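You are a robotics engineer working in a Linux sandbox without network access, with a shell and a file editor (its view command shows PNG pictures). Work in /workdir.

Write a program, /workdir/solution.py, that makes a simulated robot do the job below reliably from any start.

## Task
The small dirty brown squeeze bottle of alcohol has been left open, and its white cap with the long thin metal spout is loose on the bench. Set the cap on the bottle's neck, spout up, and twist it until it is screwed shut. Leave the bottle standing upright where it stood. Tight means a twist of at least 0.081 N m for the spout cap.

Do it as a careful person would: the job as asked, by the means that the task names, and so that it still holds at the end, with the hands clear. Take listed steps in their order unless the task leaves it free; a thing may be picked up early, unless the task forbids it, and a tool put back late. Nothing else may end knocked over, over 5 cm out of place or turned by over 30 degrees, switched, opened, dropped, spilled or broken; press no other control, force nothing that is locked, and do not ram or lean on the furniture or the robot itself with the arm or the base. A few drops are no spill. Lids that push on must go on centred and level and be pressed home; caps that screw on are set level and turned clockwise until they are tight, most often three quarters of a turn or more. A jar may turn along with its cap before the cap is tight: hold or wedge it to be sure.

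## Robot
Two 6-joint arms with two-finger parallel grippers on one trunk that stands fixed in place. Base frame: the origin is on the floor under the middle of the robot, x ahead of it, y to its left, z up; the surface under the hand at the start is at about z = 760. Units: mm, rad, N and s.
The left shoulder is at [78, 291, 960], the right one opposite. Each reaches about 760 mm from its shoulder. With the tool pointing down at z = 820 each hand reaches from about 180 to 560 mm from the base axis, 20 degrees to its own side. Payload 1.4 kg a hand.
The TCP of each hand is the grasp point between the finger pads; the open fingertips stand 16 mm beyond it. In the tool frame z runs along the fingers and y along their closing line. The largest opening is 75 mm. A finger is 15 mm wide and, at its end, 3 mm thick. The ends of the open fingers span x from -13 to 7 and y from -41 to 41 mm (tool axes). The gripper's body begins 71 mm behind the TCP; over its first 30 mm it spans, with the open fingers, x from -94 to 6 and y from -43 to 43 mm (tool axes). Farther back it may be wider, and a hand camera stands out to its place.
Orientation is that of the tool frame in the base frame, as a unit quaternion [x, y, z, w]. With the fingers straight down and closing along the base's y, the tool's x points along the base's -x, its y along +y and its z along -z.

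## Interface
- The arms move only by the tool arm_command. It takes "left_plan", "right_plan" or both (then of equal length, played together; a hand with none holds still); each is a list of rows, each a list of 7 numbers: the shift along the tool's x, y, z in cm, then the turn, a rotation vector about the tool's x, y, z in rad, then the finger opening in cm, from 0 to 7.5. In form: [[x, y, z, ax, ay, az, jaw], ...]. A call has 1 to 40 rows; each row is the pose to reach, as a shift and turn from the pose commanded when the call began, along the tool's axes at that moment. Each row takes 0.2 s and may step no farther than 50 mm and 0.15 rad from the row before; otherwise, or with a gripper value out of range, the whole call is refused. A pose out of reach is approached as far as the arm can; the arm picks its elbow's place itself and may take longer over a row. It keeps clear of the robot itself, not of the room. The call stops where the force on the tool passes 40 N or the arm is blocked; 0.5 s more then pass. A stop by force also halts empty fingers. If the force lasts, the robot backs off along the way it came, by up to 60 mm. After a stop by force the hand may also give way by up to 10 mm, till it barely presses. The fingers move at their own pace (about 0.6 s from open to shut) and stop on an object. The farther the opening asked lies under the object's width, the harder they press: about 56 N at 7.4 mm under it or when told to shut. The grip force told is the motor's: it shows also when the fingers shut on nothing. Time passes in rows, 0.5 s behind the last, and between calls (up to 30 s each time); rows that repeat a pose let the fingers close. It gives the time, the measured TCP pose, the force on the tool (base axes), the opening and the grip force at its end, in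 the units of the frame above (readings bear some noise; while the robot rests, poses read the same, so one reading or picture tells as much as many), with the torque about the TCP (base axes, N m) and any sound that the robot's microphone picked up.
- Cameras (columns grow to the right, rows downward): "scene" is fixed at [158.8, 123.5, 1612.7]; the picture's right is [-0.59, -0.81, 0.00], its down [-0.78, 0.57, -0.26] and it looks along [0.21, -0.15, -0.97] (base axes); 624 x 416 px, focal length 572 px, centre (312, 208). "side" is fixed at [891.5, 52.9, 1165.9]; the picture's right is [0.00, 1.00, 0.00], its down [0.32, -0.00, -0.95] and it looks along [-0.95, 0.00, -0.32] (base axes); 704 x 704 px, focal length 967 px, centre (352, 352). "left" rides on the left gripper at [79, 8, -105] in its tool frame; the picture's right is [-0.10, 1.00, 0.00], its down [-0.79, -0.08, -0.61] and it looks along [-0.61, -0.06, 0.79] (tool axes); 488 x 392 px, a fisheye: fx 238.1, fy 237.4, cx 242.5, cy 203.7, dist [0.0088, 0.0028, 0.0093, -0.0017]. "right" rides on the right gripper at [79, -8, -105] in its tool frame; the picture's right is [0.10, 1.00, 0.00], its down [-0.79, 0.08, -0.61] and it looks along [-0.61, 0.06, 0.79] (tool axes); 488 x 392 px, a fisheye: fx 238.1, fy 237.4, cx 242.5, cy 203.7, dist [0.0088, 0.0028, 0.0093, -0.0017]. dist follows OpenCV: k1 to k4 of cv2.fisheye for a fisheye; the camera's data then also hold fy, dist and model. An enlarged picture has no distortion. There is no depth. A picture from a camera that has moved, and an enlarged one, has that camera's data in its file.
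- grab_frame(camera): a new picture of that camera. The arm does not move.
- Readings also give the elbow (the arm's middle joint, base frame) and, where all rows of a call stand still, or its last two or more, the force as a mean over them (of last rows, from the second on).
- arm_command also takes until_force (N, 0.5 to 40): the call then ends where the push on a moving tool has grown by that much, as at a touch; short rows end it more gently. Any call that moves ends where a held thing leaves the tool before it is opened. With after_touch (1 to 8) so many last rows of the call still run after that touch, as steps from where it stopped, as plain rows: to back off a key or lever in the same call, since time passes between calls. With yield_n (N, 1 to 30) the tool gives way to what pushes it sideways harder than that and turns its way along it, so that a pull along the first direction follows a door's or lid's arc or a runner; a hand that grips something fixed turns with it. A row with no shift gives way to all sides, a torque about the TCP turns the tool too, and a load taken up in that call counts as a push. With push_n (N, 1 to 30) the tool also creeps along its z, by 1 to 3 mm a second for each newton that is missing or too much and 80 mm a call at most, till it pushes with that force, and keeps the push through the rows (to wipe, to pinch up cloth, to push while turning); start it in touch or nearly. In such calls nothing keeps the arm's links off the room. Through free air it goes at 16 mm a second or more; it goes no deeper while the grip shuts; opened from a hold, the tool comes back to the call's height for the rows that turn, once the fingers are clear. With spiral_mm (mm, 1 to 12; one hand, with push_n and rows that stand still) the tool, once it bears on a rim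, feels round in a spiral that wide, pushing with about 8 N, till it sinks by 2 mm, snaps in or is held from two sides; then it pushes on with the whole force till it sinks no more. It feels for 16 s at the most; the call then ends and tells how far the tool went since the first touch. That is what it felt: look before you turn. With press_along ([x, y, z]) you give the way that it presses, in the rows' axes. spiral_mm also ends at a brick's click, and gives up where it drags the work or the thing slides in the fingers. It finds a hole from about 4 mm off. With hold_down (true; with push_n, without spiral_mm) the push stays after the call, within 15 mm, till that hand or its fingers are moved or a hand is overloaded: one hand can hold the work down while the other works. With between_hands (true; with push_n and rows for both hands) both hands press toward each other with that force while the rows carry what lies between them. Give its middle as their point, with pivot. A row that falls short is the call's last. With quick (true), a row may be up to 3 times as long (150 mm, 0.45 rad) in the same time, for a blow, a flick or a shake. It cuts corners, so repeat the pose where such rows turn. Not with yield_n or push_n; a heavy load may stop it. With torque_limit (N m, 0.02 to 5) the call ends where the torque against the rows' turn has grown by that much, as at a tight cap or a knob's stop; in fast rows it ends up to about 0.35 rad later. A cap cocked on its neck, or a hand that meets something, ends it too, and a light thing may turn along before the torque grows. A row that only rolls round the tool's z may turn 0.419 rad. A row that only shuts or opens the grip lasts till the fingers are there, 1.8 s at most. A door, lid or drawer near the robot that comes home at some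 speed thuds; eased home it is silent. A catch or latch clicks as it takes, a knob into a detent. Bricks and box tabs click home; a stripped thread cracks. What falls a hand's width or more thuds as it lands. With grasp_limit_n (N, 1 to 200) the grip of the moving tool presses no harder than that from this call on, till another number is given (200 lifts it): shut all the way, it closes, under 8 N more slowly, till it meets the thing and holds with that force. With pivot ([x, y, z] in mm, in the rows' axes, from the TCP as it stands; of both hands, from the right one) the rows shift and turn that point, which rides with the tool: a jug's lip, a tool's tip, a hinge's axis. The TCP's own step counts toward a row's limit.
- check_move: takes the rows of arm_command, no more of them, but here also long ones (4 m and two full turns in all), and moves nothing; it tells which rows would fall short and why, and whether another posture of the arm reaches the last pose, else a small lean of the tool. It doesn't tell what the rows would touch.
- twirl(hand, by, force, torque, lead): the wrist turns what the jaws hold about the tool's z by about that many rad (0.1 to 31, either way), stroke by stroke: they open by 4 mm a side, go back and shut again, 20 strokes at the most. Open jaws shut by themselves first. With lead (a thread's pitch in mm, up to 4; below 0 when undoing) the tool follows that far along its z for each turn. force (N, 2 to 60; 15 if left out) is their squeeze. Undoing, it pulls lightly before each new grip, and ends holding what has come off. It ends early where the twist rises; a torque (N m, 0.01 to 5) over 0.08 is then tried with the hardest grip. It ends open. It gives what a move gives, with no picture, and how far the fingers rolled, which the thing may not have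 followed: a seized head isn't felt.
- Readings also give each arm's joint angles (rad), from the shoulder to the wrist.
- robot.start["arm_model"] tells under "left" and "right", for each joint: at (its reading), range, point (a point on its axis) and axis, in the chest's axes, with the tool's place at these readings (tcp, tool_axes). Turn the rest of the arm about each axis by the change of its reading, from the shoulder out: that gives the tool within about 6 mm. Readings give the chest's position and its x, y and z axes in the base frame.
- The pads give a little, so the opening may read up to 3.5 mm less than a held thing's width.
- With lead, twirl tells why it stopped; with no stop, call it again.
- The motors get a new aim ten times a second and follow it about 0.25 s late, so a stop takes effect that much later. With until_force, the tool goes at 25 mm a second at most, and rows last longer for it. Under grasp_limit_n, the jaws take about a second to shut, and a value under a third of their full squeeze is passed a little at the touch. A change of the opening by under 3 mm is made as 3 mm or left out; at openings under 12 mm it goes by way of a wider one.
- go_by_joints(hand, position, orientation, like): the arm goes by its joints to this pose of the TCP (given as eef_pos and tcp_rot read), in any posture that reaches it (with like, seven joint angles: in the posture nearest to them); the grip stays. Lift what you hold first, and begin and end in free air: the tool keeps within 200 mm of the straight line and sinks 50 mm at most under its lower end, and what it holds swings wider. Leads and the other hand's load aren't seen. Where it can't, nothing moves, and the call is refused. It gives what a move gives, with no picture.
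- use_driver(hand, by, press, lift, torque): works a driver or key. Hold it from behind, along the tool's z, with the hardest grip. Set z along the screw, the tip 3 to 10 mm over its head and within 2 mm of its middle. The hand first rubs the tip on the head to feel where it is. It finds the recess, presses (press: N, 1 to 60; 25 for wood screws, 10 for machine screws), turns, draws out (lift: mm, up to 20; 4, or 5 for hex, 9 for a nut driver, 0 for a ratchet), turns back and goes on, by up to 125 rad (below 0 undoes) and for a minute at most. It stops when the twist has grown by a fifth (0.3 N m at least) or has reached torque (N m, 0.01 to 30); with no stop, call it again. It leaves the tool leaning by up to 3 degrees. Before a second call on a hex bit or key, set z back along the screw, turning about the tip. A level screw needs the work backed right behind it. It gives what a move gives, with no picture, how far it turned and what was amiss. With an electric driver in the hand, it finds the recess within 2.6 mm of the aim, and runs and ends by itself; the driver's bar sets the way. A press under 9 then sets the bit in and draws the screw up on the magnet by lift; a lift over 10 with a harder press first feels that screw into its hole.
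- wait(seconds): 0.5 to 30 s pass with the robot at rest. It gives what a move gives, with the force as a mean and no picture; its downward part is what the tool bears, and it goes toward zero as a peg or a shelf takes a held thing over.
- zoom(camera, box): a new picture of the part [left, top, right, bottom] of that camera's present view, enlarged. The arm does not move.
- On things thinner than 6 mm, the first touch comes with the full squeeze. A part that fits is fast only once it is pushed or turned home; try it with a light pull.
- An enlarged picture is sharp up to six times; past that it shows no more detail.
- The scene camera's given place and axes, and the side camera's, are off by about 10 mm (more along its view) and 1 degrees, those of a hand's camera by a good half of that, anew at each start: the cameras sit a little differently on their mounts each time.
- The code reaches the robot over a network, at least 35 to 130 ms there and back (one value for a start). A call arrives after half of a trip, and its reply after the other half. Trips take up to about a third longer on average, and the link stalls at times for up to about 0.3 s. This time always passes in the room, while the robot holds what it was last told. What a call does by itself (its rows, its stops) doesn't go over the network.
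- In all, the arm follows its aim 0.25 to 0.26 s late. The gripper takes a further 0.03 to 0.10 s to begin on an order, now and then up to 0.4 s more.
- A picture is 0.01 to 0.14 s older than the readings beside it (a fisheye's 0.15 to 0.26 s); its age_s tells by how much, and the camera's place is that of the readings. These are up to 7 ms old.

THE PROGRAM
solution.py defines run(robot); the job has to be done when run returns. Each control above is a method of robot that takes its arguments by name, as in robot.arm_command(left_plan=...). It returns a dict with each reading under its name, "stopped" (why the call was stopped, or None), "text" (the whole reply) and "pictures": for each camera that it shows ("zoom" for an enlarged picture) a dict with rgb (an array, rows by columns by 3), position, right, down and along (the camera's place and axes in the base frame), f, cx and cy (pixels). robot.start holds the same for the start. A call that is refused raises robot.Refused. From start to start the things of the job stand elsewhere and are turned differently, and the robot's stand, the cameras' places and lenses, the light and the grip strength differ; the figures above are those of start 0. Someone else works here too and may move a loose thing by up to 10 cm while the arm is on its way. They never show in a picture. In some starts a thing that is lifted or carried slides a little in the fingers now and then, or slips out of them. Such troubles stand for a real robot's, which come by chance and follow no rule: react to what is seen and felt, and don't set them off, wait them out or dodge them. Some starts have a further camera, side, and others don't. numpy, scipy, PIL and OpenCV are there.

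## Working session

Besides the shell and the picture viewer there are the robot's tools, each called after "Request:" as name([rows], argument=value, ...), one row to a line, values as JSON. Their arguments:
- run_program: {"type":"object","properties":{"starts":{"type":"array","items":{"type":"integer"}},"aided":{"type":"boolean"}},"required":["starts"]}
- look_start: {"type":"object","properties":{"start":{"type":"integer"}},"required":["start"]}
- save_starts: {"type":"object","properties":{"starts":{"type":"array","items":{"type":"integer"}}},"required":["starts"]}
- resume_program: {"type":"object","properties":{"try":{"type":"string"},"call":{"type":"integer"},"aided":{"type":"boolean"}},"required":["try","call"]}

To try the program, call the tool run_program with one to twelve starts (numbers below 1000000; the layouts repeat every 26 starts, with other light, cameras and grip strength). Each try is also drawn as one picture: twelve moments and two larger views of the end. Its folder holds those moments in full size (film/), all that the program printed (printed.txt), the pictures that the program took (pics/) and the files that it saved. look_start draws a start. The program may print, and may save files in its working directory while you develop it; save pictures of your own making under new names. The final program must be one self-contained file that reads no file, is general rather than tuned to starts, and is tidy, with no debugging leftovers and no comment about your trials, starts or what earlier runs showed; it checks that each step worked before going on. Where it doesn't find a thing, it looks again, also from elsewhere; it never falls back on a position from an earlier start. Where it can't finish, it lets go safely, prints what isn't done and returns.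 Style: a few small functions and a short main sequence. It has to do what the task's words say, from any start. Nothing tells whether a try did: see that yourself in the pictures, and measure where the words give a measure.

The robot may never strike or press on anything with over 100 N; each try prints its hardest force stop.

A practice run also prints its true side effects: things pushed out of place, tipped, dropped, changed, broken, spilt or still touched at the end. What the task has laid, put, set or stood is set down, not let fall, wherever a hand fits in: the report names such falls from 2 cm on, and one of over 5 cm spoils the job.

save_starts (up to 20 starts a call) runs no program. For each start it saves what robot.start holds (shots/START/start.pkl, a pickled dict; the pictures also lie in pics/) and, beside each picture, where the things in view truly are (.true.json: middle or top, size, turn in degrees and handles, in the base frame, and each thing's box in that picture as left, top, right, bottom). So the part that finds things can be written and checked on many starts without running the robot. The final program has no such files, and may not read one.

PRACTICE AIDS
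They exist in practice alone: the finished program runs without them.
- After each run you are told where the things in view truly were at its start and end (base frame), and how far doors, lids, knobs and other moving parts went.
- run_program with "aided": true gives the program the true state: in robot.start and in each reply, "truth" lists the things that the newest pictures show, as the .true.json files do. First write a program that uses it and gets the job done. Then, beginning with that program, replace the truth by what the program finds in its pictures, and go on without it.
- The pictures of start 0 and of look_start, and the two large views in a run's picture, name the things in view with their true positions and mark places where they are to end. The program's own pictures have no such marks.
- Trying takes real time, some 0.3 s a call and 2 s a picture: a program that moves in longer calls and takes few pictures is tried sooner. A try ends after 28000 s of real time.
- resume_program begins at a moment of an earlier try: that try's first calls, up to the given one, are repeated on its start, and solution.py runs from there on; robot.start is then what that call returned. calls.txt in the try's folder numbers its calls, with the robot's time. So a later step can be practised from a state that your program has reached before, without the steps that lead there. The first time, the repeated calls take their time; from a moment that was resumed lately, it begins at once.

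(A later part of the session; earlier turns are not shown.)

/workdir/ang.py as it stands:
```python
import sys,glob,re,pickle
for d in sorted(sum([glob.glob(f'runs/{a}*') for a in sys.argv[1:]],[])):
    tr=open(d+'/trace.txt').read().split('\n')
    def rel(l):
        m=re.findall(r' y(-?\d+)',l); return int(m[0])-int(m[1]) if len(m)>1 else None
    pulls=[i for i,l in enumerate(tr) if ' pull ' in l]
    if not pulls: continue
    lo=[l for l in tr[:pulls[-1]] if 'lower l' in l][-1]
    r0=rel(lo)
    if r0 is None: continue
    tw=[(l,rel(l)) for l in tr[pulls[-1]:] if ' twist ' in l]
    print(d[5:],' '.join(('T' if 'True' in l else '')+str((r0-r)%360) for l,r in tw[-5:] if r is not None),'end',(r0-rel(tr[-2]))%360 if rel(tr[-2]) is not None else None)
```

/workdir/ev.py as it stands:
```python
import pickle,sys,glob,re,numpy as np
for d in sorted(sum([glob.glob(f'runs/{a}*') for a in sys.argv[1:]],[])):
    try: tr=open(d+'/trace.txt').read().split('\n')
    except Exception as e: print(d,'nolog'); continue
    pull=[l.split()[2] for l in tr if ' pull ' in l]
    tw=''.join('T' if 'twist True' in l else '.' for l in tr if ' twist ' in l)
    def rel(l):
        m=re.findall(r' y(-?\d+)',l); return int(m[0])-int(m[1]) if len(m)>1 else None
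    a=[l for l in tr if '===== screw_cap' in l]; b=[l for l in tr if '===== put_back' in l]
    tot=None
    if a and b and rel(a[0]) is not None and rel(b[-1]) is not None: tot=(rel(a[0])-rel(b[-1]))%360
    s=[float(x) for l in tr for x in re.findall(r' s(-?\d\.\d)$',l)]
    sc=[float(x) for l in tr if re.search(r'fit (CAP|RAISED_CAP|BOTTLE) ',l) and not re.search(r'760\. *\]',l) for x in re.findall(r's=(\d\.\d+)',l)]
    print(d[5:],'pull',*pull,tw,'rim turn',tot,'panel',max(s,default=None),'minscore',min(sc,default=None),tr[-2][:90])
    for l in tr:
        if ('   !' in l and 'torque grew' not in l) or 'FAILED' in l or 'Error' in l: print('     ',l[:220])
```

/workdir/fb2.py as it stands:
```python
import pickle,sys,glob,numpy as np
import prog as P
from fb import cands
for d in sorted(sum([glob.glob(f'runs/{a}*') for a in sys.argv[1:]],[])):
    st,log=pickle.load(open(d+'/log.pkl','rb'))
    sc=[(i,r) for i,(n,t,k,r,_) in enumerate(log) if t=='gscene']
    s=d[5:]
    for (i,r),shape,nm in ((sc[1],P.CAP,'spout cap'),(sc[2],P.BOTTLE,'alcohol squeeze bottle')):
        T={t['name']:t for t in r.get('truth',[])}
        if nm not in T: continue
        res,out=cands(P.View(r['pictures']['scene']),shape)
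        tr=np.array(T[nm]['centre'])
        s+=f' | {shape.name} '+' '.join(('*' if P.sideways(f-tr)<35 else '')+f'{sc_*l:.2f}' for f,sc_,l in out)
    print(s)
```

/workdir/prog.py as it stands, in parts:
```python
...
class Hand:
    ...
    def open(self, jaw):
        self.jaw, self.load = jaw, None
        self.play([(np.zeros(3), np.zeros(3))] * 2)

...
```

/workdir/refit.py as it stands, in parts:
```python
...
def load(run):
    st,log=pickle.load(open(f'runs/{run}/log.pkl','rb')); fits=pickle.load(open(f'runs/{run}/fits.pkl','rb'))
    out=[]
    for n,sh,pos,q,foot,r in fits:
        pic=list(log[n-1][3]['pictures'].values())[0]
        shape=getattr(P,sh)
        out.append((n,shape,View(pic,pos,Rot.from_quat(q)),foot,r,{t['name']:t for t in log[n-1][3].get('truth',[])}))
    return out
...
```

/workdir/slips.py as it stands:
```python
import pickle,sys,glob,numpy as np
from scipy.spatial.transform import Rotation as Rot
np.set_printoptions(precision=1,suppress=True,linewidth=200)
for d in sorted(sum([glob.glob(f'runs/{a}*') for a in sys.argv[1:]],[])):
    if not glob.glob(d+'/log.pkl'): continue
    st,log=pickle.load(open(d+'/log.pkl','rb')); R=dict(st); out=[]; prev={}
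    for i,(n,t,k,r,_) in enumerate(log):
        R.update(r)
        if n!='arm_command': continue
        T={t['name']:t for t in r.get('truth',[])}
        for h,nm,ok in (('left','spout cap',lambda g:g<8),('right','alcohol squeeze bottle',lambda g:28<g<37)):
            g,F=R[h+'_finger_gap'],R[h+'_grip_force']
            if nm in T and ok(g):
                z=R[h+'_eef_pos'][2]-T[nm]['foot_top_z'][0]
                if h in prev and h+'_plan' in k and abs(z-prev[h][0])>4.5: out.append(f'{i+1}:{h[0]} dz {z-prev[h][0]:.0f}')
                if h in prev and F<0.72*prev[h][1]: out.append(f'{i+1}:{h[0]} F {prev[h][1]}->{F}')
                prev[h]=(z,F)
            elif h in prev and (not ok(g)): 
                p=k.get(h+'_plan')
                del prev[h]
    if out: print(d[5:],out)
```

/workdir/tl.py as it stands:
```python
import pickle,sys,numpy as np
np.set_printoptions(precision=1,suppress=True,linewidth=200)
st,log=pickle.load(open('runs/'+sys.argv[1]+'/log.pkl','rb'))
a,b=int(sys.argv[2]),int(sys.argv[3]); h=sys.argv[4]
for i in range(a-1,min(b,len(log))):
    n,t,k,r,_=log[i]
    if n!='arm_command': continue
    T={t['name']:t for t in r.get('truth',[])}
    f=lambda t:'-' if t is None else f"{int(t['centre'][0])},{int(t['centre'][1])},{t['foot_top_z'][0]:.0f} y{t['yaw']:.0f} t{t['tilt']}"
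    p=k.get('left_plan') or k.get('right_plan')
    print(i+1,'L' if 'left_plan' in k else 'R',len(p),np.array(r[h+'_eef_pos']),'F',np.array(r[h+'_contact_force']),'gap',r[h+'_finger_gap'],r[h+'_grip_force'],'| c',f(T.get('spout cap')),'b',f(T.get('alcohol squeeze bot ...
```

```bash
cd /workdir && python ev.py 028 | cut -c1-200 | grep -v "held thing"; python ang.py 028; python sd.py 028; python slips.py 028; python fb2.py 028_start41; grep -E "fit BOTTLE|look r" runs/028_start41/trace.txt | head -14 | cut -c1-150
```

```text
028_start14 pull 1.9 ........TT.TT rim turn 239 panel 2.2 minscore 0.4 [225] end | cap 439,-60,844 y167 t0 bot 439,-60,760 y167 t0 real 352
      [82]    ! ['heard: click'] | cap 383,160,881 y114 t2 bot 392,58,760 y-168 t0 s1.7
028_start19 pull 2.2 .........TT.TT rim turn 241 panel -0.0 minscore 0.47 [237] end | cap 427,-66,844 y-180 t0 bot 427,-66,760 y89 t0 s-0.0 real 384
028_start29 pull 2.5 .........TT....... rim turn 242 panel 2.3 minscore 0.46 [272] end | cap 459,-64,844 y109 t0 bot 459,-64,760 y134 t0 s-0.0 real 457
      [271]    ! ['right hand out of reach, approached as far as the arm can: row 12 (row 12: joint 4 at its end (1 is at the shoulder); short by 29.'] | cap 459,-64,844 y109 t0 bot 459,-64,760 y134 t
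028_start33 pull 6.8 2.2 ..........TT.TT rim turn 242 panel -0.0 minscore 0.52 [278] end | cap 513,-195,844 y156 t0 bot 513,-195,760 y68 t0 s-0.0 real 434
028_start35 pull 2.7 ...........TT....... rim turn 240 panel 2.6 minscore 0.49 [281] end | cap 450,-109,844 y162 t0 bot 450,-109,760 y171 t0 s-0.0 real 447
028_start36 pull 1.9 .........T.TT....... rim turn 243 panel 2.3 minscore 0.49 [271] end | cap 457,-126,844 y154 t0 bot 457,-126,760 y-23 t0 s-0.0 real 480
028_start38 pull 2.4 .........TT....... rim turn 241 panel 1.7 minscore 0.49 [254] end | cap 412,28,844 y99 t0 bot 412,28,760 y151 t0 s-0.0 real 414
028_start39 pull 2.1 .........TTT...T.. rim turn 241 panel -0.0 minscore 0.49 [264] end | cap 483,-58,844 y167 t0 bot 483,-58,760 y-73 t0 s-0.0 real 424
028_start40 pull 1.7 ........TT.T..... rim turn 240 panel 2.0 minscore 0.49 [245] end | cap 437,-59,844 y174 t0 bot 437,-59,760 y174 t0 s-0.0 real 404
028_start41 pull  rim turn None panel -0.0 minscore 0.62 [310] end | cap 376,147,760 y115 t0 bot 464,-200,760 y177 t0 s-0.0 real 388
      [45] FAILED the bottle is nowhere to be seen | cap 376,149,772 y115 t1 bot 464,-200,760 y177 t0 s-0.0
      [105] FAILED the bottle is nowhere to be seen | cap 370,150,768 y115 t1 bot 464,-200,760 y177 t0 s-0.0
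      [163] FAILED the bottle is nowhere to be seen | cap 373,151,771 y115 t0 bot 464,-200,760 y177 t0 s-0.0
      [224] FAILED the bottle is nowhere to be seen | cap 377,150,777 y115 t0 bot 464,-200,760 y177 t0 s-0.0
      [288] FAILED the bottle is nowhere to be seen | cap 370,150,770 y115 t1 bot 464,-200,760 y177 t0 s-0.0
028_start42 pull 1.7 .........TT.T..... rim turn 244 panel 2.5 minscore 0.41 [259] end | cap 449,-77,844 y169 t0 bot 449,-77,760 y165 t0 s-0.0 real 463
028_start9 pull 2.4 ........T.TT....T.T rim turn 240 panel 2.4 minscore 0.48 [287] end | cap 447,-100,844 y147 t0 bot 447,-100,760 y154 t0 s-0.0 real 461
028_start14 T258 T262 270 T270 T270 end 269
028_start19 T261 T262 271 T270 T270 end 270
028_start29 271 271 271 271 271 end 271
028_start33 T263 T265 272 T272 T272 end 272
028_start35 269 269 270 270 270 end 270
028_start36 272 271 271 271 271 end 270
028_start38 270 270 270 270 270 end 269
028_start39 271 270 T270 271 271 end 270
028_start40 271 271 271 271 271 end 271
028_start42 270 270 270 270 270 end 269
028_start9 270 271 T270 270 T270 end 270
start14 71 n 9 e [ 1.   1.3 -0.7] strain [-3.4 -2.9 -5.9] jump [-0.7  0.8  0.4] | 395,48,772 t1 y-169 | 388,56,760 t1 y-168 | 391,57,760 t0 y-167
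start14 220 n 11 e [ 1.7  0.3 -0.7] strain [ -1.3   0.2 -12.4] jump [-1.3 -0.4  1.2] | 429,-48,768 t5 y160 | 435,-55,759 t5 y160 | 439,-60,760 t0 y167
start19 62 n 6 e [0.1 1.3 0.9] strain [ 1.4 -4.1 -4.7] jump [-1.1  1.3 -0.1] | 381,77,767 t4 y100 | 383,78,760 t4 y100 | 381,82,760 t0 y100
start19 232 n 13 e [ 0.6  0.9 14.8] strain [ -6.8  -4.7 -24.4] jump [-1.4 -1.9 -1.8] | 430,-61,760 t1 y90 | 428,-64,760 t3 y90 | 427,-66,760 t0 y89
start29 73 n 9 e [1.9 1.7 0.5] strain [-1.8 -2.4 -4.8] jump [-0.7  0.4 -0.3] | 411,80,773 t2 y-143 | 410,80,760 t2 y-143 | 413,85,760 t0 y-146
start29 266 n 14 e [ 0.   0.7 11.8] strain [-11.2  -4.2 -24.3] jump [-1.5 -1.3  0.5] | 459,-55,758 t17 y138 | 461,-54,759 t12 y137 | 459,-64,760 t0 y134
start33 69 n 5 e [2.2 2.1 1.9] strain [-1.7 -2.4 -6.7] jump [ 0.8 -0.6  0.6] | 420,49,763 t2 y104 | 421,58,760 t1 y104 | 421,57,760 t0 y104
start33 273 n 14 e [ 0.4 -0.2 -6.6] strain [-1.4  1.  -6.1] jump [ 1.8 -0.2  3.4] | 508,-186,783 t1 y68 | 511,-194,763 t2 y68 | 513,-195,760 t0 y68
start35 68 n 8 e [-0.4  0.7  0.1] strain [-1.9 -2.6 -7.6] jump [0.6 1.2 0.6] | 394,56,768 t1 y-161 | 387,63,760 t1 y-161 | 390,65,760 t0 y-160
start35 276 n 13 e [ 0.5  0.1 -1.1] strain [ -4.3   0.8 -14.8] jump [-2.2 -0.1  1.1] | 439,-93,770 t9 y170 | 444,-100,759 t9 y169 | 450,-109,760 t0 y171
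start36 63 n 6 e [2.2 1.4 0.2] strain [-0.6 -1.3 -3.6] jump [1.  0.1 1. ] | 393,41,768 t1 y9 | 394,52,760 t1 y10 | 392,51,760 t0 y11
start36 266 n 12 e [-0.2  0.9 -1.7] strain [ -0.9  -0.8 -12.2] jump [1.3 0.2 1.5] | 458,-119,770 t5 y-31 | 457,-126,759 t5 y-32 | 457,-126,760 t0 y-23
start38 69 n 13 e [-1.1  0.1 16.6] strain [  0.7 -10.2 -24. ] jump [-0.3 -0.2 -5.4] | 390,60,760 t0 y-119 | 381,61,760 t2 y-118 | 383,61,760 t0 y-123
start38 249 n 12 e [ 0.3  0.8 -1. ] strain [ -4.9  -1.1 -15. ] jump [ 0.  -0.9  3.2] | 412,36,767 t5 y152 | 414,34,759 t4 y151 | 412,28,760 t0 y151
start39 68 n 13 e [-0.  -0.  14.2] strain [ -4.2  -8.4 -24.1] jump [-2.  -1.7 -5.5] | 415,69,760 t2 y-54 | 408,66,759 t5 y-53 | 408,66,760 t0 y-53
start39 259 n 16 e [0.8 1.3 5.4] strain [ -6.4  -4.1 -25. ] jump [ 0.  -0.2  1.6] | 479,-55,765 t3 y-73 | 483,-55,760 t3 y-73 | 483,-58,760 t0 y-73
start40 63 n 7 e [0.9 1.5 0.1] strain [ 0.4  0.1 -4.3] jump [ 0.7 -0.1  0.1] | 389,53,769 t1 y-169 | 385,56,760 t1 y-169 | 387,56,760 t0 y-167
start40 240 n 13 e [-0.5  0.1 -0.9] strain [ -2.2  -0.7 -15.7] jump [ 2.1 -0.1  4. ] | 426,-53,769 t6 y160 | 432,-55,759 t5 y160 | 437,-59,760 t0 y174
start42 62 n 6 e [-0.5  1.  -0.3] strain [-0.5 -0.3 -4.3] jump [0.7 1.5 1.2] | 386,49,768 t1 y-176 | 382,51,760 t1 y-176 | 385,51,760 t0 y-172
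start42 254 n 13 e [ 0.6  0.3 -0.1] strain [ -4.2   0.3 -14.6] jump [ 0.2 -1.1  1.1] | 445,-69,770 t3 y151 | 445,-72,760 t4 y151 | 449,-77,760 t0 y165
start9 75 n 8 e [0.1 1.5 0.7] strain [-2.9 -4.5 -8.9] jump [-0.3 -0.6  0.6] | 389,56,767 t1 y-164 | 387,60,760 t2 y-163 | 389,62,760 t0 y-162
start9 282 n 17 e [1.3 1.1 2. ] strain [-11.6  -2.5 -24.1] jump [-1.2 -0.8 -0.4] | 444,-94,767 t8 y150 | 445,-96,759 t7 y149 | 447,-100,760 t0 y154
028_start19 ['215:r dz 12']
028_start29 ['208:r F 6.6->0.1', '248:r dz 18', '254:r F 8.8->0.1']
028_start35 ['110:l dz -5']
028_start38 ['55:r dz 18', '114:r F 12.0->7.5']
028_start39 ['52:r dz 15']
028_start9 ['120:l dz -5']
028_start41 | cap *0.39 | bottle *0.20 0.08 0.11 0.07
[10] look r True dp [15.2 -2.3  1.4] dq [-3.4  1.1 -2.1]
[39] fit BOTTLE [ 471.1 -197.4  760. ] d=[ 5.1 -3.4  0. ] s=0.58 | cap 376,148,771 y115 t1 bot 464,-200,760 y177 t0 s-0.0
[39] fit BOTTLE [237.6 -71.6 760. ] d=[-12.4  14.4   0. ] s=0.30 | cap 376,148,771 y115 t1 bot 464,-200,760 y177 t0 s-0.0
[39] fit BOTTLE [238.  -51.1 760. ] d=[-12.   -8.6   0. ] s=0.31 | cap 376,148,771 y115 t1 bot 464,-200,760 y177 t0 s-0.0
[39] fit BOTTLE [599.8 127.7 760. ] d=[ 10.8 -15.8   0. ] s=0.28 | cap 376,148,771 y115 t1 bot 464,-200,760 y177 t0 s-0.0
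[41] look r True dp [15.2 -2.2  0.6] dq [-3.5  1.2 -2.5]
[41] fit BOTTLE [237.5 -24.6 760. ] d=[-12.5  10.4   0. ] s=0.31 | cap 376,149,772 y115 t1 bot 464,-200,760 y177 t0 s-0.0
[41] fit BOTTLE [356.6 119.  760. ] d=[-10.4  -9.5   0. ] s=0.33 | cap 376,149,772 y115 t1 bot 464,-200,760 y177 t0 s-0.0
[43] look r True dp [7.8 0.2 1.1] dq [-3.   2.1 -2. ]
[43] fit BOTTLE [ 382.7 -234.3  760. ] d=[  0.7 -10.3   0. ] s=0.25 | cap 376,149,772 y115 t1 bot 464,-200,760 y177 t0 s-0.0
[43] fit BOTTLE [240.9 -96.2 760. ] d=[ -9.1 -14.8   0. ] s=0.36 | cap 376,149,772 y115 t1 bot 464,-200,760 y177 t0 s-0.0
[43] fit BOTTLE [241.4 -48.  760. ] d=[-8.6 15.5  0. ] s=0.36 | cap 376,149,772 y115 t1 bot 464,-200,760 y177 t0 s-0.0
[43] fit BOTTLE [362.6 120.5 760. ] d=[-2.9 14.5  0. ] s=0.33 | cap 376,149,772 y115 t1 bot 464,-200,760 y177 t0 s-0.0
[45] look r True dp [11.3 -2.1  1. ] dq [-2.8  1.7 -2.2]
```

```bash
cd /workdir && ls runs/028_start41/pics | grep png | head -24 | tr '\n' ' '; python - <<'EOF'
import pickle,cv2,numpy as np
st,log=pickle.load(open('runs/028_start41/log.pkl','rb'))
sc=[r for n,t,k,r,_ in log if t=='gscene']
rr=[r for n,t,k,r,_ in log if t=='gright']
a=cv2.resize(sc[2]['pictures']['scene']['rgb'],None,fx=1.6,fy=1.6)
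b=np.hstack([r['pictures']['right']['rgb'] for r in rr[1:3]])
w=max(a.shape[1],b.shape[1])
pad=lambda x:np.pad(x,((0,0),(0,w-x.shape[1]),(0,0)))
cv2.imwrite('v/s41.png',np.vstack([pad(a),pad(b)])[...,::-1])
EOF
```

```text
000_left.png 000_right.png 000_scene.png 000_side.png 004_scene.png 006_zoom.png 007_left.png 011_zoom.png 012_right.png 015_scene.png 017_left.png 018_zoom.png 021_left.png 022_zoom.png 033_left.png 034_zoom.png 047_scene.png 049_right.png 052_right.png 054_right.png 056_left.png 085_scene.png 087_zoom.png 088_left.png 
```

View /workdir/v/s41.png

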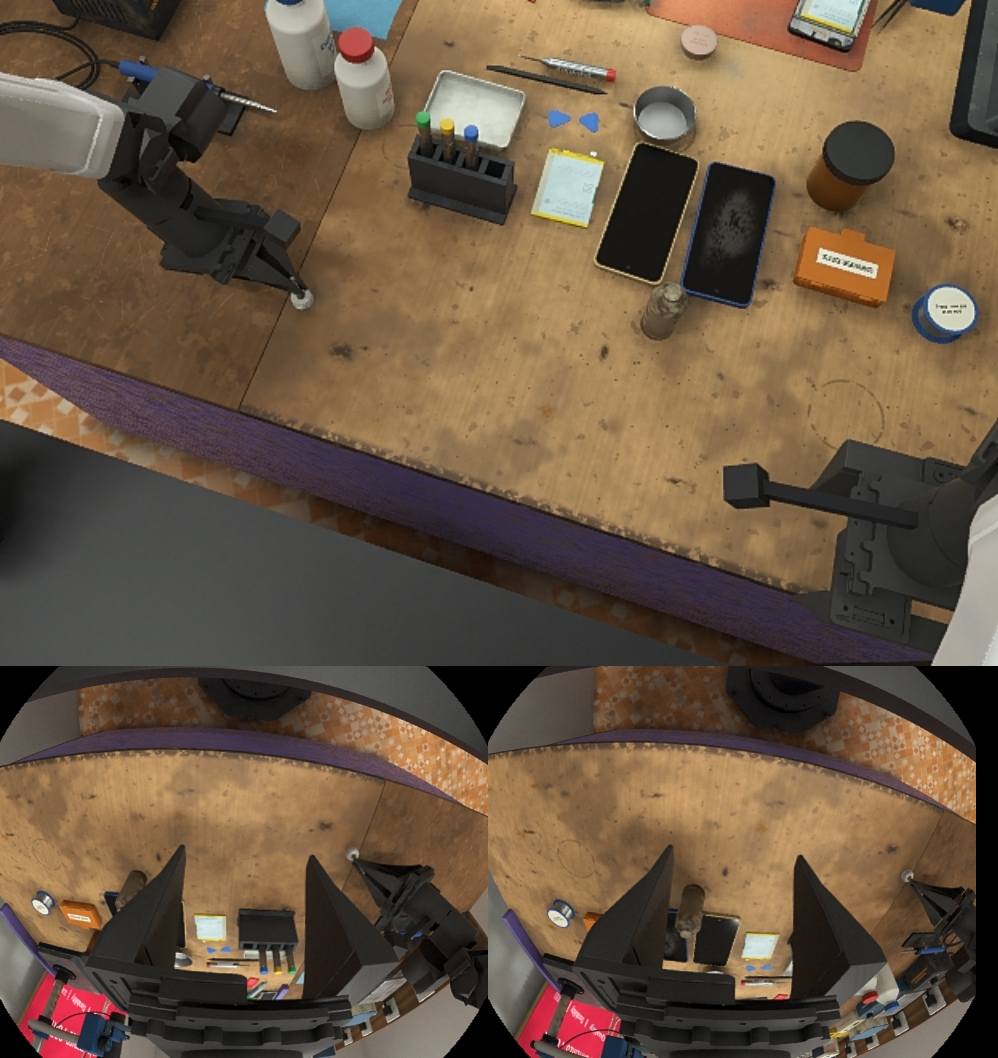

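Request:
save_starts(starts=[67,93,119,145,171,197,59,85,111,137,163,189,43,44,45,46,47,48,49,50])

```text
shots/67: start.pkl, pics/000_scene.true.json, pics/000_right.true.json, pics/000_left.true.json, pics/000_side.true.json
shots/93: start.pkl, pics/000_scene.true.json, pics/000_right.true.json, pics/000_left.true.json, pics/000_side.true.json
shots/119: start.pkl, pics/000_scene.true.json, pics/000_right.true.json, pics/000_left.true.json, pics/000_side.true.json
shots/145: start.pkl, pics/000_scene.true.json, pics/000_right.true.json, pics/000_left.true.json, pics/000_side.true.json
shots/171: start.pkl, pics/000_scene.true.json, pics/000_right.true.json, pics/000_left.true.json, pics/000_side.true.json
shots/197: start.pkl, pics/000_scene.true.json, pics/000_right.true.json, pics/000_left.true.json, pics/000_side.true.json
shots/59: start.pkl, pics/000_scene.true.json, pics/000_right.true.json, pics/000_left.true.json, pics/000_side.true.json
shots/85: start.pkl, pics/000_scene.true.json, pics/000_right.true.json, pics/000_left.true.json, pics/000_side.true.json
shots/111: start.pkl, pics/000_scene.true.json, pics/000_right.true.json, pics/000_left.true.json, pics/000_side.true.json
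shots/137: start.pkl, pics/000_scene.true.json, pics/000_right.true.json, pics/000_left.true.json, pics/000_side.true.json
shots/163: start.pkl, pics/000_scene.true.json, pics/000_right.true.json, pics/000_left.true.json, pics/000_side.true.json
shots/189: start.pkl, pics/000_scene.true.json, pics/000_right.true.json, pics/000_left.true.json, pics/000_side.true.json
shots/43: start.pkl, pics/000_scene.true.json, pics/000_right.true.json, pics/000_left.true.json, pics/000_side.true.json
shots/44: start.pkl, pics/000_scene.true.json, pics/000_right.true.json, pics/000_left.true.json, pics/000_side.true.json
shots/45: start.pkl, pics/000_scene.true.json, pics/000_right.true.json, pics/000_left.true.json, pics/000_side.true.json
shots/46: start.pkl, pics/000_scene.true.json, pics/000_right.true.json, pics/000_left.true.json, pics/000_side.true.json
shots/47: start.pkl, pics/000_scene.true.json, pics/000_right.true.json, pics/000_left.true.json, pics/000_side.true.json
shots/48: start.pkl, pics/000_scene.true.json, pics/000_right.true.json, pics/000_left.true.json, pics/000_side.true.json
shots/49: start.pkl, pics/000_scene.true.json, pics/000_right.true.json, pics/000_left.true.json, pics/000_side.true.json
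shots/50: start.pkl, pics/000_scene.true.json, pics/000_right.true.json, pics/000_left.true.json, pics/000_side.true.json
```

```bash
cd /workdir && ls shots | tr '\n' ' '; ls shots/67; python - <<'EOF'
import pickle,json,glob
for n in range(26):
    try:
        f=glob.glob(f'shots/{n}/**/*scene.true.json',recursive=True)[0]
    except IndexError: print(n,'none'); continue
    T=json.load(open(f)); T=T if isinstance(T,list) else T.get('things',T)
    T={t['name']:t for t in T}
    print(n,[T[k]['centre'][:2] if k in T else None for k in ('spout cap','alcohol squeeze bottle')],T.get('alcohol squeeze bottle',{}).get('yaw'))
EOF
```

```text
0 1 10 11 111 119 12 13 137 14 145 15 16 163 17 171 18 189 19 197 2 20 21 22 23 24 25 26 27 28 29 3 30 31 32 33 34 35 36 37 38 39 4 43 44 45 46 47 48 49 5 50 59 6 67 7 8 85 9 93 pics
start.pkl
0 [[360.0, 60.0], [403.0, 17.0]] 84.0
1 [[360.0, -40.0], [415.0, -72.0]] 49.0
2 [[360.0, -40.0], [451.0, -61.0]] 147.0
3 [[410.0, -40.0], [464.0, -64.0]] -161.0
4 [[410.0, 10.0], [519.0, -34.0]] 1.0
5 [[360.0, 60.0], [399.0, -44.0]] -83.0
6 [[360.0, 60.0], [405.0, -62.0]] 151.0
7 [[410.0, -40.0], [510.0, -193.0]] 71.0
8 [[360.0, -40.0], [413.0, -67.0]] -50.0
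9 [[360.0, -40.0], [445.0, -101.0]] 179.0
10 [[360.0, 10.0], [459.0, -126.0]] -14.0
11 [[410.0, 60.0], [441.0, -57.0]] 177.0
12 [[360.0, 60.0], [418.0, 23.0]] -131.0
13 [[460.0, 10.0], [482.0, -54.0]] -73.0
14 [[360.0, -40.0], [433.0, -57.0]] 177.0
15 [[360.0, -40.0], [464.0, -200.0]] 177.0
16 [[360.0, -40.0], [445.0, -69.0]] 167.0
17 [[360.0, 10.0], [412.0, -9.0]] 125.0
18 [[410.0, -40.0], [497.0, -229.0]] -47.0
19 [[360.0, 10.0], [426.0, -66.0]] 80.0
20 [[410.0, 60.0], [436.0, -95.0]] 97.0
21 [[360.0, 60.0], [378.0, -40.0]] -20.0
22 [[360.0, 10.0], [423.0, -181.0]] -88.0
23 [[410.0, 10.0], [448.0, -132.0]] -44.0
24 [[360.0, -40.0], [404.0, -156.0]] 98.0
25 [[360.0, -40.0], [389.0, -109.0]] 168.0
```

```bash
cd /workdir && cat > panel.py <<'EOF'
import pickle,sys,glob
for d in sorted(sum([glob.glob(f'runs/{a}*') for a in sys.argv[1:]],[])):
    if not glob.glob(d+'/log.pkl'): continue
    st,log=pickle.load(open(d+'/log.pkl','rb')); R=dict(st); out=[]; last=None
    for i,(n,t,k,r,_) in enumerate(log):
        R.update(r)
        T={t['name']:t for t in r.get('truth',[])}
        s=T.get('bottle side',{}).get('now')
        ck='click' in r.get('text','')
        if ck or (s is not None and (last is None or abs(s-last)>0.35)):
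            out.append(f"{i+1}:{s}/g{R['right_finger_gap']}/F{R['right_grip_force']}"+(' CLICK' if ck else '')); last=s if s is not None else last
    if len(out)>1: print(d[5:],' '.join(out))
EOF
python panel.py 028 027; grep -n -i "click" runs/028_start14/calls.txt | head
```

```text
027_start21 1:-0.0/g75.2/F0.0 46:1.0/g33.6/F11.6 61:-0.0/g74.4/F0.2 70:1.4/g33.2/F12.5 221:-0.0/g74.8/F0.2
027_start27 1:-0.0/g75.1/F0.1 58:1.3/g33.7/F14.1 72:-0.0/g75.1/F0.0 85:1.3/g33.3/F13.5 230:-0.0/g75.1/F0.0
027_start29 1:-0.0/g75.0/F0.0 60:2.0/g32.5/F7.9 62:1.3/g33.2/F7.0 80:-0.0/g75.0/F0.0 87:1.5/g32.9/F6.7 233:1.1/g33.2/F8.8 261:-0.0/g75.0/F0.0
027_start32 1:-0.0/g75.0/F0.1 53:1.0/g33.6/F10.9 68:-0.0/g75.0/F0.0 79:1.3/g33.2/F10.9 224:-0.0/g74.7/F0.1
027_start35 1:-0.0/g75.1/F0.0 51:2.3/g32.2/F7.8 64:-0.0/g75.1/F0.0 70:2.3/g32.2/F8.0 219:-0.0/g74.7/F0.0
027_start36 1:-0.0/g75.1/F0.0 48:2.3/g32.5/F8.2 64:-0.0/g74.8/F0.2 73:1.7/g33.1/F7.2 186:2.1/g32.8/F6.6 193:1.7/g33.1/F8.3 217:-0.0/g75.1/F0.1
027_start37 1:-0.0/g75.0/F0.0 47:2.1/g32.4/F7.7 61:-0.0/g74.4/F0.0 68:1.6/g32.8/F6.7 181:2.0/g32.8/F6.5 204:-0.0/g75.0/F0.2
028_start14 1:-0.0/g75.0/F0.1 57:2.2/g32.5/F7.9 73:-0.0/g75.0/F0.0 78:2.1/g32.5/F7.8 82:1.7/g32.8/F8.1 CLICK
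028_start29 1:-0.0/g75.0/F0.0 58:2.1/g32.5/F7.7 75:-0.0/g74.9/F0.1 85:2.3/g32.3/F7.8 161:1.3/g33.2/F7.5 208:-0.0/g35.7/F0.1 209:1.5/g33.2/F7.4 215:0.9/g33.6/F9.8 228:-0.0/g33.8/F10.3
028_start35 1:-0.0/g75.1/F0.0 53:2.3/g32.2/F7.9 70:-0.0/g75.1/F0.0 76:2.3/g32.2/F8.7 278:-0.0/g75.1/F0.0
028_start36 1:-0.0/g75.1/F0.0 50:2.3/g32.5/F8.4 65:-0.0/g74.5/F0.1 73:1.6/g33.1/F6.9 164:2.0/g32.8/F6.6 166:1.6/g33.1/F7.2 202:1.2/g33.3/F9.3 268:-0.0/g74.8/F0.1
028_start38 1:-0.0/g74.9/F0.1 52:1.7/g33.1/F11.2 55:1.3/g33.4/F9.3 71:-0.0/g74.9/F0.1 78:1.6/g33.1/F11.8 141:1.2/g33.4/F7.9 228:-0.0/g33.4/F9.1
028_start40 1:-0.0/g74.9/F0.1 50:1.7/g33.0/F7.2 65:-0.0/g74.9/F0.1 69:1.9/g32.7/F7.9 181:1.4/g33.3/F10.4 242:-0.0/g74.6/F0.0
028_start42 1:-0.0/g75.0/F0.1 50:2.1/g32.8/F9.1 64:-0.0/g75.0/F0.0 73:2.5/g32.5/F9.2 187:1.6/g33.3/F8.3 194:1.1/g33.6/F11.3 256:-0.0/g74.8/F0.1
028_start9 1:-0.0/g75.0/F0.1 60:2.4/g32.2/F8.4 77:-0.0/g74.5/F0.0 85:1.8/g32.8/F6.8 199:1.4/g33.0/F8.7 284:-0.0/g74.5/F0.1
```

```bash
cd /workdir && python - <<'EOF'
import pickle
st,log=pickle.load(open('runs/028_start14/log.pkl','rb')); R=dict(st)
for i,(n,t,k,r,_) in enumerate(log):
    R.update(r)
    T={t['name']:t for t in r.get('truth',[])}
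    if 74<=i<=90 or i>205:
        print(i+1,t,T.get('bottle side',{}).get('now'),R['right_finger_gap'],R['right_grip_force'],R['left_finger_gap'],[x for x in k if 'plan' in x],R['clock'])
print(log[81][3]['text'][:1500])
EOF
sed -n 38,52p runs/028_start14/trace.txt | cut -c1-170
```

```text
75 zright -0.0 75.0 0.0 3.1 [] 85.6
76 arm_command -0.0 75.0 0.1 3.1 ['right_plan'] 87.3
77 arm_command -0.0 45.1 0.0 3.1 ['right_plan'] 89.9
78 arm_command 2.1 32.5 7.8 3.1 ['right_plan'] 92.2
79 arm_command 2.1 32.5 8.3 3.1 ['right_plan'] 93.6
80 gright 2.1 32.5 8.3 3.1 [] 93.6
81 zright 2.1 32.5 8.3 3.1 [] 93.6
82 arm_command 1.7 32.8 8.1 3.1 ['left_plan'] 98.1
83 arm_command 1.7 32.8 7.4 3.1 ['left_plan'] 99.9
84 arm_command 1.7 32.8 6.9 3.1 ['left_plan'] 101.6
85 arm_command 1.7 32.8 7.3 3.1 ['left_plan'] 103.2
86 arm_command 1.7 32.8 7.7 3.1 ['left_plan'] 103.9
87 gleft None 32.8 7.7 3.1 [] 103.9
88 zleft None 32.8 7.7 3.1 [] 103.9
89 arm_command None 32.8 7.8 3.1 ['left_plan'] 105.5
90 arm_command None 32.8 7.8 3.1 ['left_plan'] 106.2
91 arm_command None 32.8 7.3 3.1 ['left_plan'] 107.0
207 arm_command None 33.3 9.8 75.0 ['right_plan'] 283.9
208 arm_command None 33.3 9.4 75.0 ['right_plan'] 284.8
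209 gright None 33.3 9.4 75.0 [] 284.8
210 arm_command None 33.3 9.2 75.0 ['right_plan'] 286.4
211 arm_command None 33.3 9.1 75.0 ['right_plan'] 287.2
212 arm_command None 33.3 9.5 75.0 ['right_plan'] 287.9
213 arm_command None 33.3 9.2 75.0 ['right_plan'] 288.7
214 arm_command None 33.3 10.2 75.0 ['right_plan'] 289.5
215 arm_command None 33.3 9.6 75.0 ['right_plan'] 290.2
216 arm_command None 33.3 9.5 75.0 ['right_plan'] 291.0
217 arm_command None 33.3 9.8 75.0 ['right_plan'] 291.7
218 arm_command None 33.3 9.7 75.0 ['right_plan'] 292.5
219 arm_command None 33.3 9.0 75.0 ['right_plan'] 293.2
220 arm_command None 33.3 10.0 75.0 ['right_plan'] 294.0
221 arm_command None 33.3 9.8 75.0 ['right_plan'] 295.2
222 arm_command None 74.5 0.0 75.0 ['right_plan'] 296.5
223 arm_command None 74.5 0.1 75.0 ['right_plan'] 298.9
224 arm_command None 74.5 0.1 75.0 ['right_plan'] 301.6
225 gscene None 74.5 0.1 75.0 [] 301.6
clock: 98.1
left_eef_pos: [385.0, 163.8, 916.6]
left_tcp_rot: [-0.661, 0.711, -0.146, -0.189]
left_contact_force: [-0.2, -1.0, -2.6]
left_torque: [0.05, -0.03, 0.04]
left_finger_gap: 3.1
left_grip_force: 28.6
left_joint angles: [0.063, 0.344, 0.0, 1.834, 1.016, 1.091, 1.548]
left_elbow: [168.9, 292.9, 1208.1]
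right_eef_pos: [392.6, 56.5, 820.0]
right_tcp_rot: [0.486, 0.763, 0.225, -0.362]
right_contact_force: [2.1, -1.0, 2.2]
right_torque: [-0.18, 0.02, 0.01]
right_finger_gap: 32.8
right_grip_force: 8.1
right_joint angles: [0.494, 0.984, 0.0, 1.415, 0.684, 0.691, 1.658]
right_elbow: [270.8, -186.0, 1106.1]
left joints allow a turn about the tool's z of: [3.84, -0.349]
chest position: [-0.1, -0.2, 960.2]
chest axes: [[1.0, 0.0, 0.0], [0.0, 1.0, 0.0], [0.0, 0.0, 1.0]]
heard: click
[74] look r True dp [-14.3  -6.5  -9.3] dq [-1.7 -1.8  1.8]
[75] fit BOTTLE [374.6  52.7 759.1] d=[-0.7  0.6  0.2] s=0.49 | cap 382,154,771 y114 t2 bot 391,57,760 y-167 t0 s-0.0
[76] settle r n=1 e=[-0.1 -0.2  1.1]
[78] grip r 32.5 7.8 | cap 382,154,771 y114 t2 bot 391,57,760 y-167 t0 s2.1
[80] look r True dp [-14.6  -6.6  -8.7] dq [-1.8 -1.8  1.8]
[81] fit BOTTLE [375.1  53.3 759.5] d=[ 0.3 -0.3  0.2] s=0.49 | cap 382,154,771 y114 t2 bot 391,58,760 y-167 t0 s2.1
[81] ===== seat_cap | cap 382,154,771 y114 t2 bot 391,58,760 y-167 t0 s2.1
[82]    ! ['heard: click'] | cap 383,160,881 y114 t2 bot 392,58,760 y-168 t0 s1.7
[85] carry l n=4 e=[ 3.  -0.2  3.1] | cap 395,56,882 y102 t1 bot 392,58,760 y-168 t0 s1.7
[87] look l True dp [-16.3  -2.2  -6.4] dq [ 2.6 -2.  -0.8]
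[88] fit RAISED_CAP [377.8  52.3 879. ] d=[ 0.5  0.3 -0.5] s=0.55 | cap 394,56,881 y102 t1 bot 392,58,760 y-168 t0
[95] lower l n=7 e=[ 0.5 -0.5  1.6] F=[0.6 0.1 2.2] | cap 392,56,869 y102 t1 bot 392,58,760 y-168 t0
[96] fit RAISED_CAP [374.9  52.7 866.5] d=[-0.7 -0.5  0.2] s=0.40 | cap 392,56,869 y102 t1 bot 392,58,760 y-168 t0
[101] lower l n=5 e=[ 0.3 -0.2  2.2] F=[ 0.  -0.9  0.5] | cap 391,56,859 y101 t1 bot 391,58,760 y-168 t0
[102] fit RAISED_CAP [374.4  52.6 857.4] d=[-1.  -0.9  0.4] s=0.50 | cap 391,56,859 y101 t1 bot 391,58,760 y-168 t0
```

View /workdir/runs/028_start14/film.png

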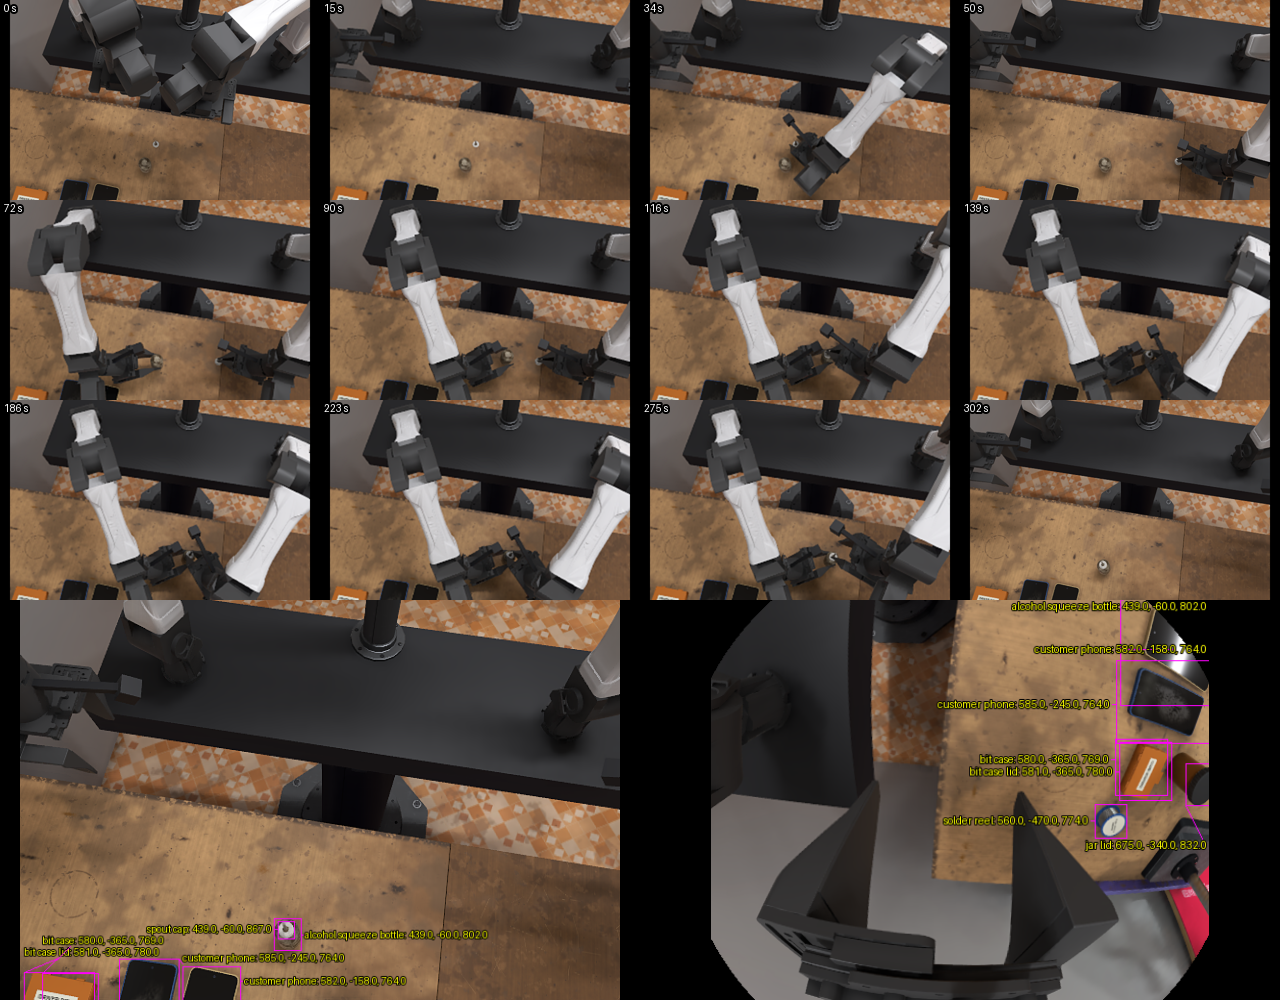

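```bash
cd /workdir && python tl.py 028_start29 238 270 right | cut -c1-150; python tl.py 028_start35 252 266 right | cut -c1-150; python tl.py 028_start19 208 222 right | cut -c1-150
```

```text
238 L 1 [431.9  78.7 813.3] F [-0.7 -0.7  0.2] gap 33.8 10.1 | c 409,102,851 y126 t5 b 410,96,766 y151 t5
239 L 1 [431.9  78.7 813.3] F [-0.2  0.1 -0.5] gap 33.8 10.6 | c 409,102,851 y126 t5 b 410,96,766 y151 t5
240 L 7 [432.   78.8 812.8] F [-1.   0.8  0.1] gap 33.8 10.8 | c 409,102,851 y126 t5 b 410,96,766 y151 t5
241 L 14 [431.9  78.4 811.9] F [-1.2  0.6  0.2] gap 33.8 10.8 | c 410,102,850 y124 t6 b 411,95,764 y149 t6
242 L 2 [431.6  78.3 811.8] F [-0.5 -0.5  0.7] gap 33.8 10.7 | c 409,101,850 y124 t5 b 410,95,764 y149 t5
243 L 3 [431.6  78.2 811.8] F [-0.5 -1.   0.5] gap 33.8 11.1 | c 409,101,849 y124 t5 b 410,95,764 y149 t5
244 L 2 [431.6  78.2 811.7] F [-1.1  0.6  0. ] gap 33.8 11.1 | c 409,101,849 y124 t5 b 410,95,764 y149 t5
245 L 6 [431.6  78.2 811.7] F [-0.5 -0.2  0.5] gap 33.8 11.0 | c 409,101,849 y124 t5 b 410,95,764 y149 t5
246 L 10 [431.5  78.2 811.5] F [-1.  -0.4  0.7] gap 33.8 10.1 | c 409,101,849 y124 t6 b 410,95,764 y149 t6
247 R 3 [428.8  76.6 815.2] F [ 3.8  1.9 -3.8] gap 33.8 10.8 | c 407,100,852 y125 t6 b 406,93,767 y149 t6
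248 R 6 [442.9  41.7 824.6] F [ 6.2  1.7 -3.7] gap 33.6 10.2 | c 416,81,842 y125 t17 b 420,63,758 y150 t17
249 R 6 [453.2   3.4 824. ] F [ 9.7  3.2 -3.2] gap 33.6 9.6 | c 429,44,842 y121 t18 b 433,24,758 y146 t18
250 R 6 [464.9 -33.8 824.1] F [ 5.6  1.2 -3.2] gap 33.6 9.3 | c 443,4,842 y117 t17 b 446,-14,758 y142 t17
251 R 6 [475.5 -73.1 824.3] F [ 8.7 -0.1 -3.7] gap 33.6 9.1 | c 457,-35,842 y113 t17 b 459,-54,758 y138 t17
253 R 1 [475.6 -73.3 823.9] F [-1.4  1.2 -1. ] gap 33.6 8.8 | c 457,-35,842 y113 t17 b 459,-55,758 y138 t17
254 R 1 [478.8 -72.6 825.9] F [-3.9  0.1  1.3] gap 34.4 0.1 | c 459,-36,843 y112 t16 b 462,-53,758 y137 t16
255 R 7 [479.  -72.7 826. ] F [-2.9 -0.4 -1. ] gap 33.4 8.0 | c 459,-39,843 y113 t14 b 462,-55,758 y138 t14
256 R 1 [479.9 -71.6 826. ] F [0.6 0.5 0.3] gap 33.4 8.7 | c 461,-38,843 y112 t14 b 464,-54,758 y138 t14
257 R 1 [479.6 -71.6 825.7] F [ 5.1  0.7 -0.1] gap 33.4 8.4 | c 460,-38,843 y112 t14 b 464,-54,758 y137 t14
258 R 1 [479.2 -71.8 825.4] F [ 4.8  0.1 -0.2] gap 33.4 9.0 | c 460,-39,843 y112 t14 b 464,-54,758 y137 t14
259 R 1 [478.8 -71.9 825.1] F [ 4.3  0.  -0.1] gap 33.4 8.9 | c 459,-39,844 y112 t13 b 463,-54,758 y137 t13
260 R 1 [478.5 -71.7 825. ] F [ 6.8  0.  -0.5] gap 33.4 9.0 | c 459,-40,844 y112 t13 b 463,-54,758 y137 t13
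261 R 1 [478.1 -72.7 824.5] F [4.  0.4 2.1] gap 33.4 9.0 | c 458,-40,844 y112 t13 b 463,-54,759 y137 t13
262 R 1 [477.5 -72.5 824.6] F [4.9 0.1 0.2] gap 33.4 8.8 | c 457,-40,844 y112 t13 b 462,-54,759 y137 t13
263 R 1 [476.7 -73.  824.3] F [4.5 0.  0.8] gap 33.4 8.9 | c 456,-41,844 y112 t13 b 462,-54,759 y137 t13
264 R 1 [476.2 -73.1 824.1] F [3.  1.  2.1] gap 33.4 9.1 | c 455,-41,844 y112 t12 b 461,-54,759 y137 t12
265 R 1 [475.9 -73.8 824. ] F [2.9 0.2 1.9] gap 33.4 9.1 | c 455,-42,844 y112 t12 b 461,-54,759 y137 t12
266 R 1 [475.9 -74.  823.9] F [3.4 0.1 3. ] gap 33.4 8.9 | c 455,-42,844 y112 t12 b 461,-54,759 y137 t12
267 R 5 [474.3 -74.7 825.6] F [-3.3 -0.1  0.4] gap 33.4 9.4 | c 455,-43,844 y112 t13 b 458,-57,758 y137 t13
268 R 2 [474.4 -75.3 824.4] F [-0.7  0.2  0.5] gap 75.0 0.1 | c 459,-64,844 y109 t0 b 459,-64,760 y134 t0
269 R 8 [491.3 -74.7 924.1] F [-0.6  0.4 -3.4] gap 75.0 0.1 | c 459,-64,844 y109 t0 b 459,-64,760 y134 t0
270 R 1 [493.  -74.6 939. ] F [-0.7  0.8 -2. ] gap 75.0 0.1 | c 459,-64,844 y109 t0 b 459,-64,760 y134 t0
252 L 1 [398.5  76.  826.1] F [0.2 0.1 0. ] gap 32.2 8.7 | c 393,82,856 y180 t2 b 394,80,771 y-172 t2
253 R 3 [399.4  76.7 825.8] F [ 0.8 -0.8  1.5] gap 32.2 9.1 | c 394,82,855 y180 t2 b 395,80,771 y-172 t2
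254 L 2 [399.4  76.6 825.7] F [-0.3  0.3  0.4] gap 32.2 8.6 | c 394,82,855 y180 t2 b 395,80,771 y-172 t2
255 L 6 [399.3  76.6 825.6] F [-0.4  0.   1.1] gap 32.2 8.7 | c 394,82,855 y180 t2 b 395,80,771 y-172 t2
256 L 10 [399.1  76.7 825.3] F [-0.7 -0.1  1.3] gap 32.2 8.7 | c 394,82,855 y180 t2 b 395,80,770 y-172 t2
257 R 1 [398.2  76.2 825.7] F [ 2.7  0.6 -1.1] gap 32.2 8.6 | c 393,82,855 y180 t2 b 394,80,770 y-172 t2
258 R 6 [404.9  37.5 818.8] F [ 1.5  1.  -1.7] gap 32.2 8.5 | c 400,46,848 y176 t4 b 399,42,763 y-176 t4
259 R 6 [417.   -0.7 824.6] F [ 4.5  1.7 -2. ] gap 32.2 8.3 | c 411,10,854 y172 t5 b 412,4,769 y-180 t5
260 R 6 [427.  -39.1 826.5] F [ 4.2  0.  -2.7] gap 32.2 8.7 | c 422,-27,856 y167 t6 b 422,-34,771 y176 t6
261 R 6 [437.8 -77.1 826.6] F [ 0.9  0.7 -1.9] gap 32.2 8.0 | c 433,-63,856 y163 t8 b 434,-72,771 y172 t8
262 R 4 [443.  -98.5 825.8] F [ 0.9  0.4 -2.2] gap 32.2 8.1 | c 438,-84,855 y161 t9 b 439,-93,770 y170 t9
264 R 1 [ 446.5 -103.6  828.1] F [-6.1  1.7  1.2] gap 32.2 8.4 | c 441,-89,857 y161 t9 b 443,-98,773 y169 t9
265 R 1 [ 448.7 -104.1  829.3] F [-3.6  1.5  1.3] gap 32.2 9.0 | c 443,-89,859 y161 t9 b 445,-99,774 y169 t9
266 R 1 [ 448.7 -104.8  828.9] F [-4.2  1.8  1.7] gap 32.2 9.1 | c 443,-90,858 y161 t9 b 445,-99,773 y169 t9
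208 L 2 [401.5  85.1 815.5] F [ 0.5 -0.3  0. ] gap 34.2 14.2 | c 385,91,846 y-168 t2 b 386,92,761 y101 t2
209 L 1 [401.5  85.1 815.5] F [ 0.   0.6 -0.5] gap 34.2 15.1 | c 385,91,846 y-168 t2 b 386,92,761 y101 t2
210 R 3 [401.7  85.5 815.4] F [-0.2 -1.2  1.6] gap 34.2 14.6 | c 385,91,846 y-168 t2 b 387,92,761 y101 t2
211 L 2 [401.7  85.5 815.3] F [-0.9 -0.1  1.5] gap 34.2 14.9 | c 385,91,846 y-168 t2 b 387,92,761 y101 t2
212 L 6 [401.6  85.5 815.2] F [-0.8 -0.8  0.9] gap 34.2 14.8 | c 385,91,846 y-168 t2 b 386,92,761 y101 t2
213 L 10 [401.9  85.7 815.1] F [-1.6 -0.3  1.1] gap 34.2 14.8 | c 385,91,846 y-168 t2 b 386,92,761 y101 t2
214 R 2 [398.1  84.1 815. ] F [ 0.2 -1.3 -2.9] gap 34.2 15.0 | c 383,89,845 y-168 t1 b 383,90,761 y101 t1
215 R 6 [409.9  47.7 826.2] F [ 2.6  1.5 -1.7] gap 34.2 11.8 | c 395,55,845 y-165 t0 b 395,55,760 y105 t0
216 R 6 [421.6  10.2 826.2] F [-0.1  1.  -0.9] gap 34.2 12.7 | c 408,18,845 y-169 t1 b 407,17,760 y100 t1
217 R 6 [432.  -29.2 827.2] F [ 3.2  1.4 -1.8] gap 33.9 11.2 | c 419,-22,844 y-175 t0 b 419,-22,760 y94 t0
218 R 6 [440.8 -67.5 827.4] F [-0.2  1.5 -1.3] gap 33.9 11.6 | c 429,-60,845 y-180 t1 b 430,-61,760 y90 t1
220 R 1 [441.2 -68.8 827.4] F [ 4.6  0.7 -1.7] gap 33.9 11.7 | c 429,-61,844 y-180 t1 b 430,-62,760 y90 t1
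221 R 1 [440.  -69.1 827.7] F [ 7.2  0.3 -3. ] gap 33.9 11.5 | c 428,-62,844 y-180 t1 b 429,-63,760 y90 t1
222 R 1 [439.9 -69.6 827.4] F [ 4.5  1.1 -0.8] gap 33.9 11.1 | c 428,-63,844 y-180 t1 b 429,-63,760 y90 t1
```

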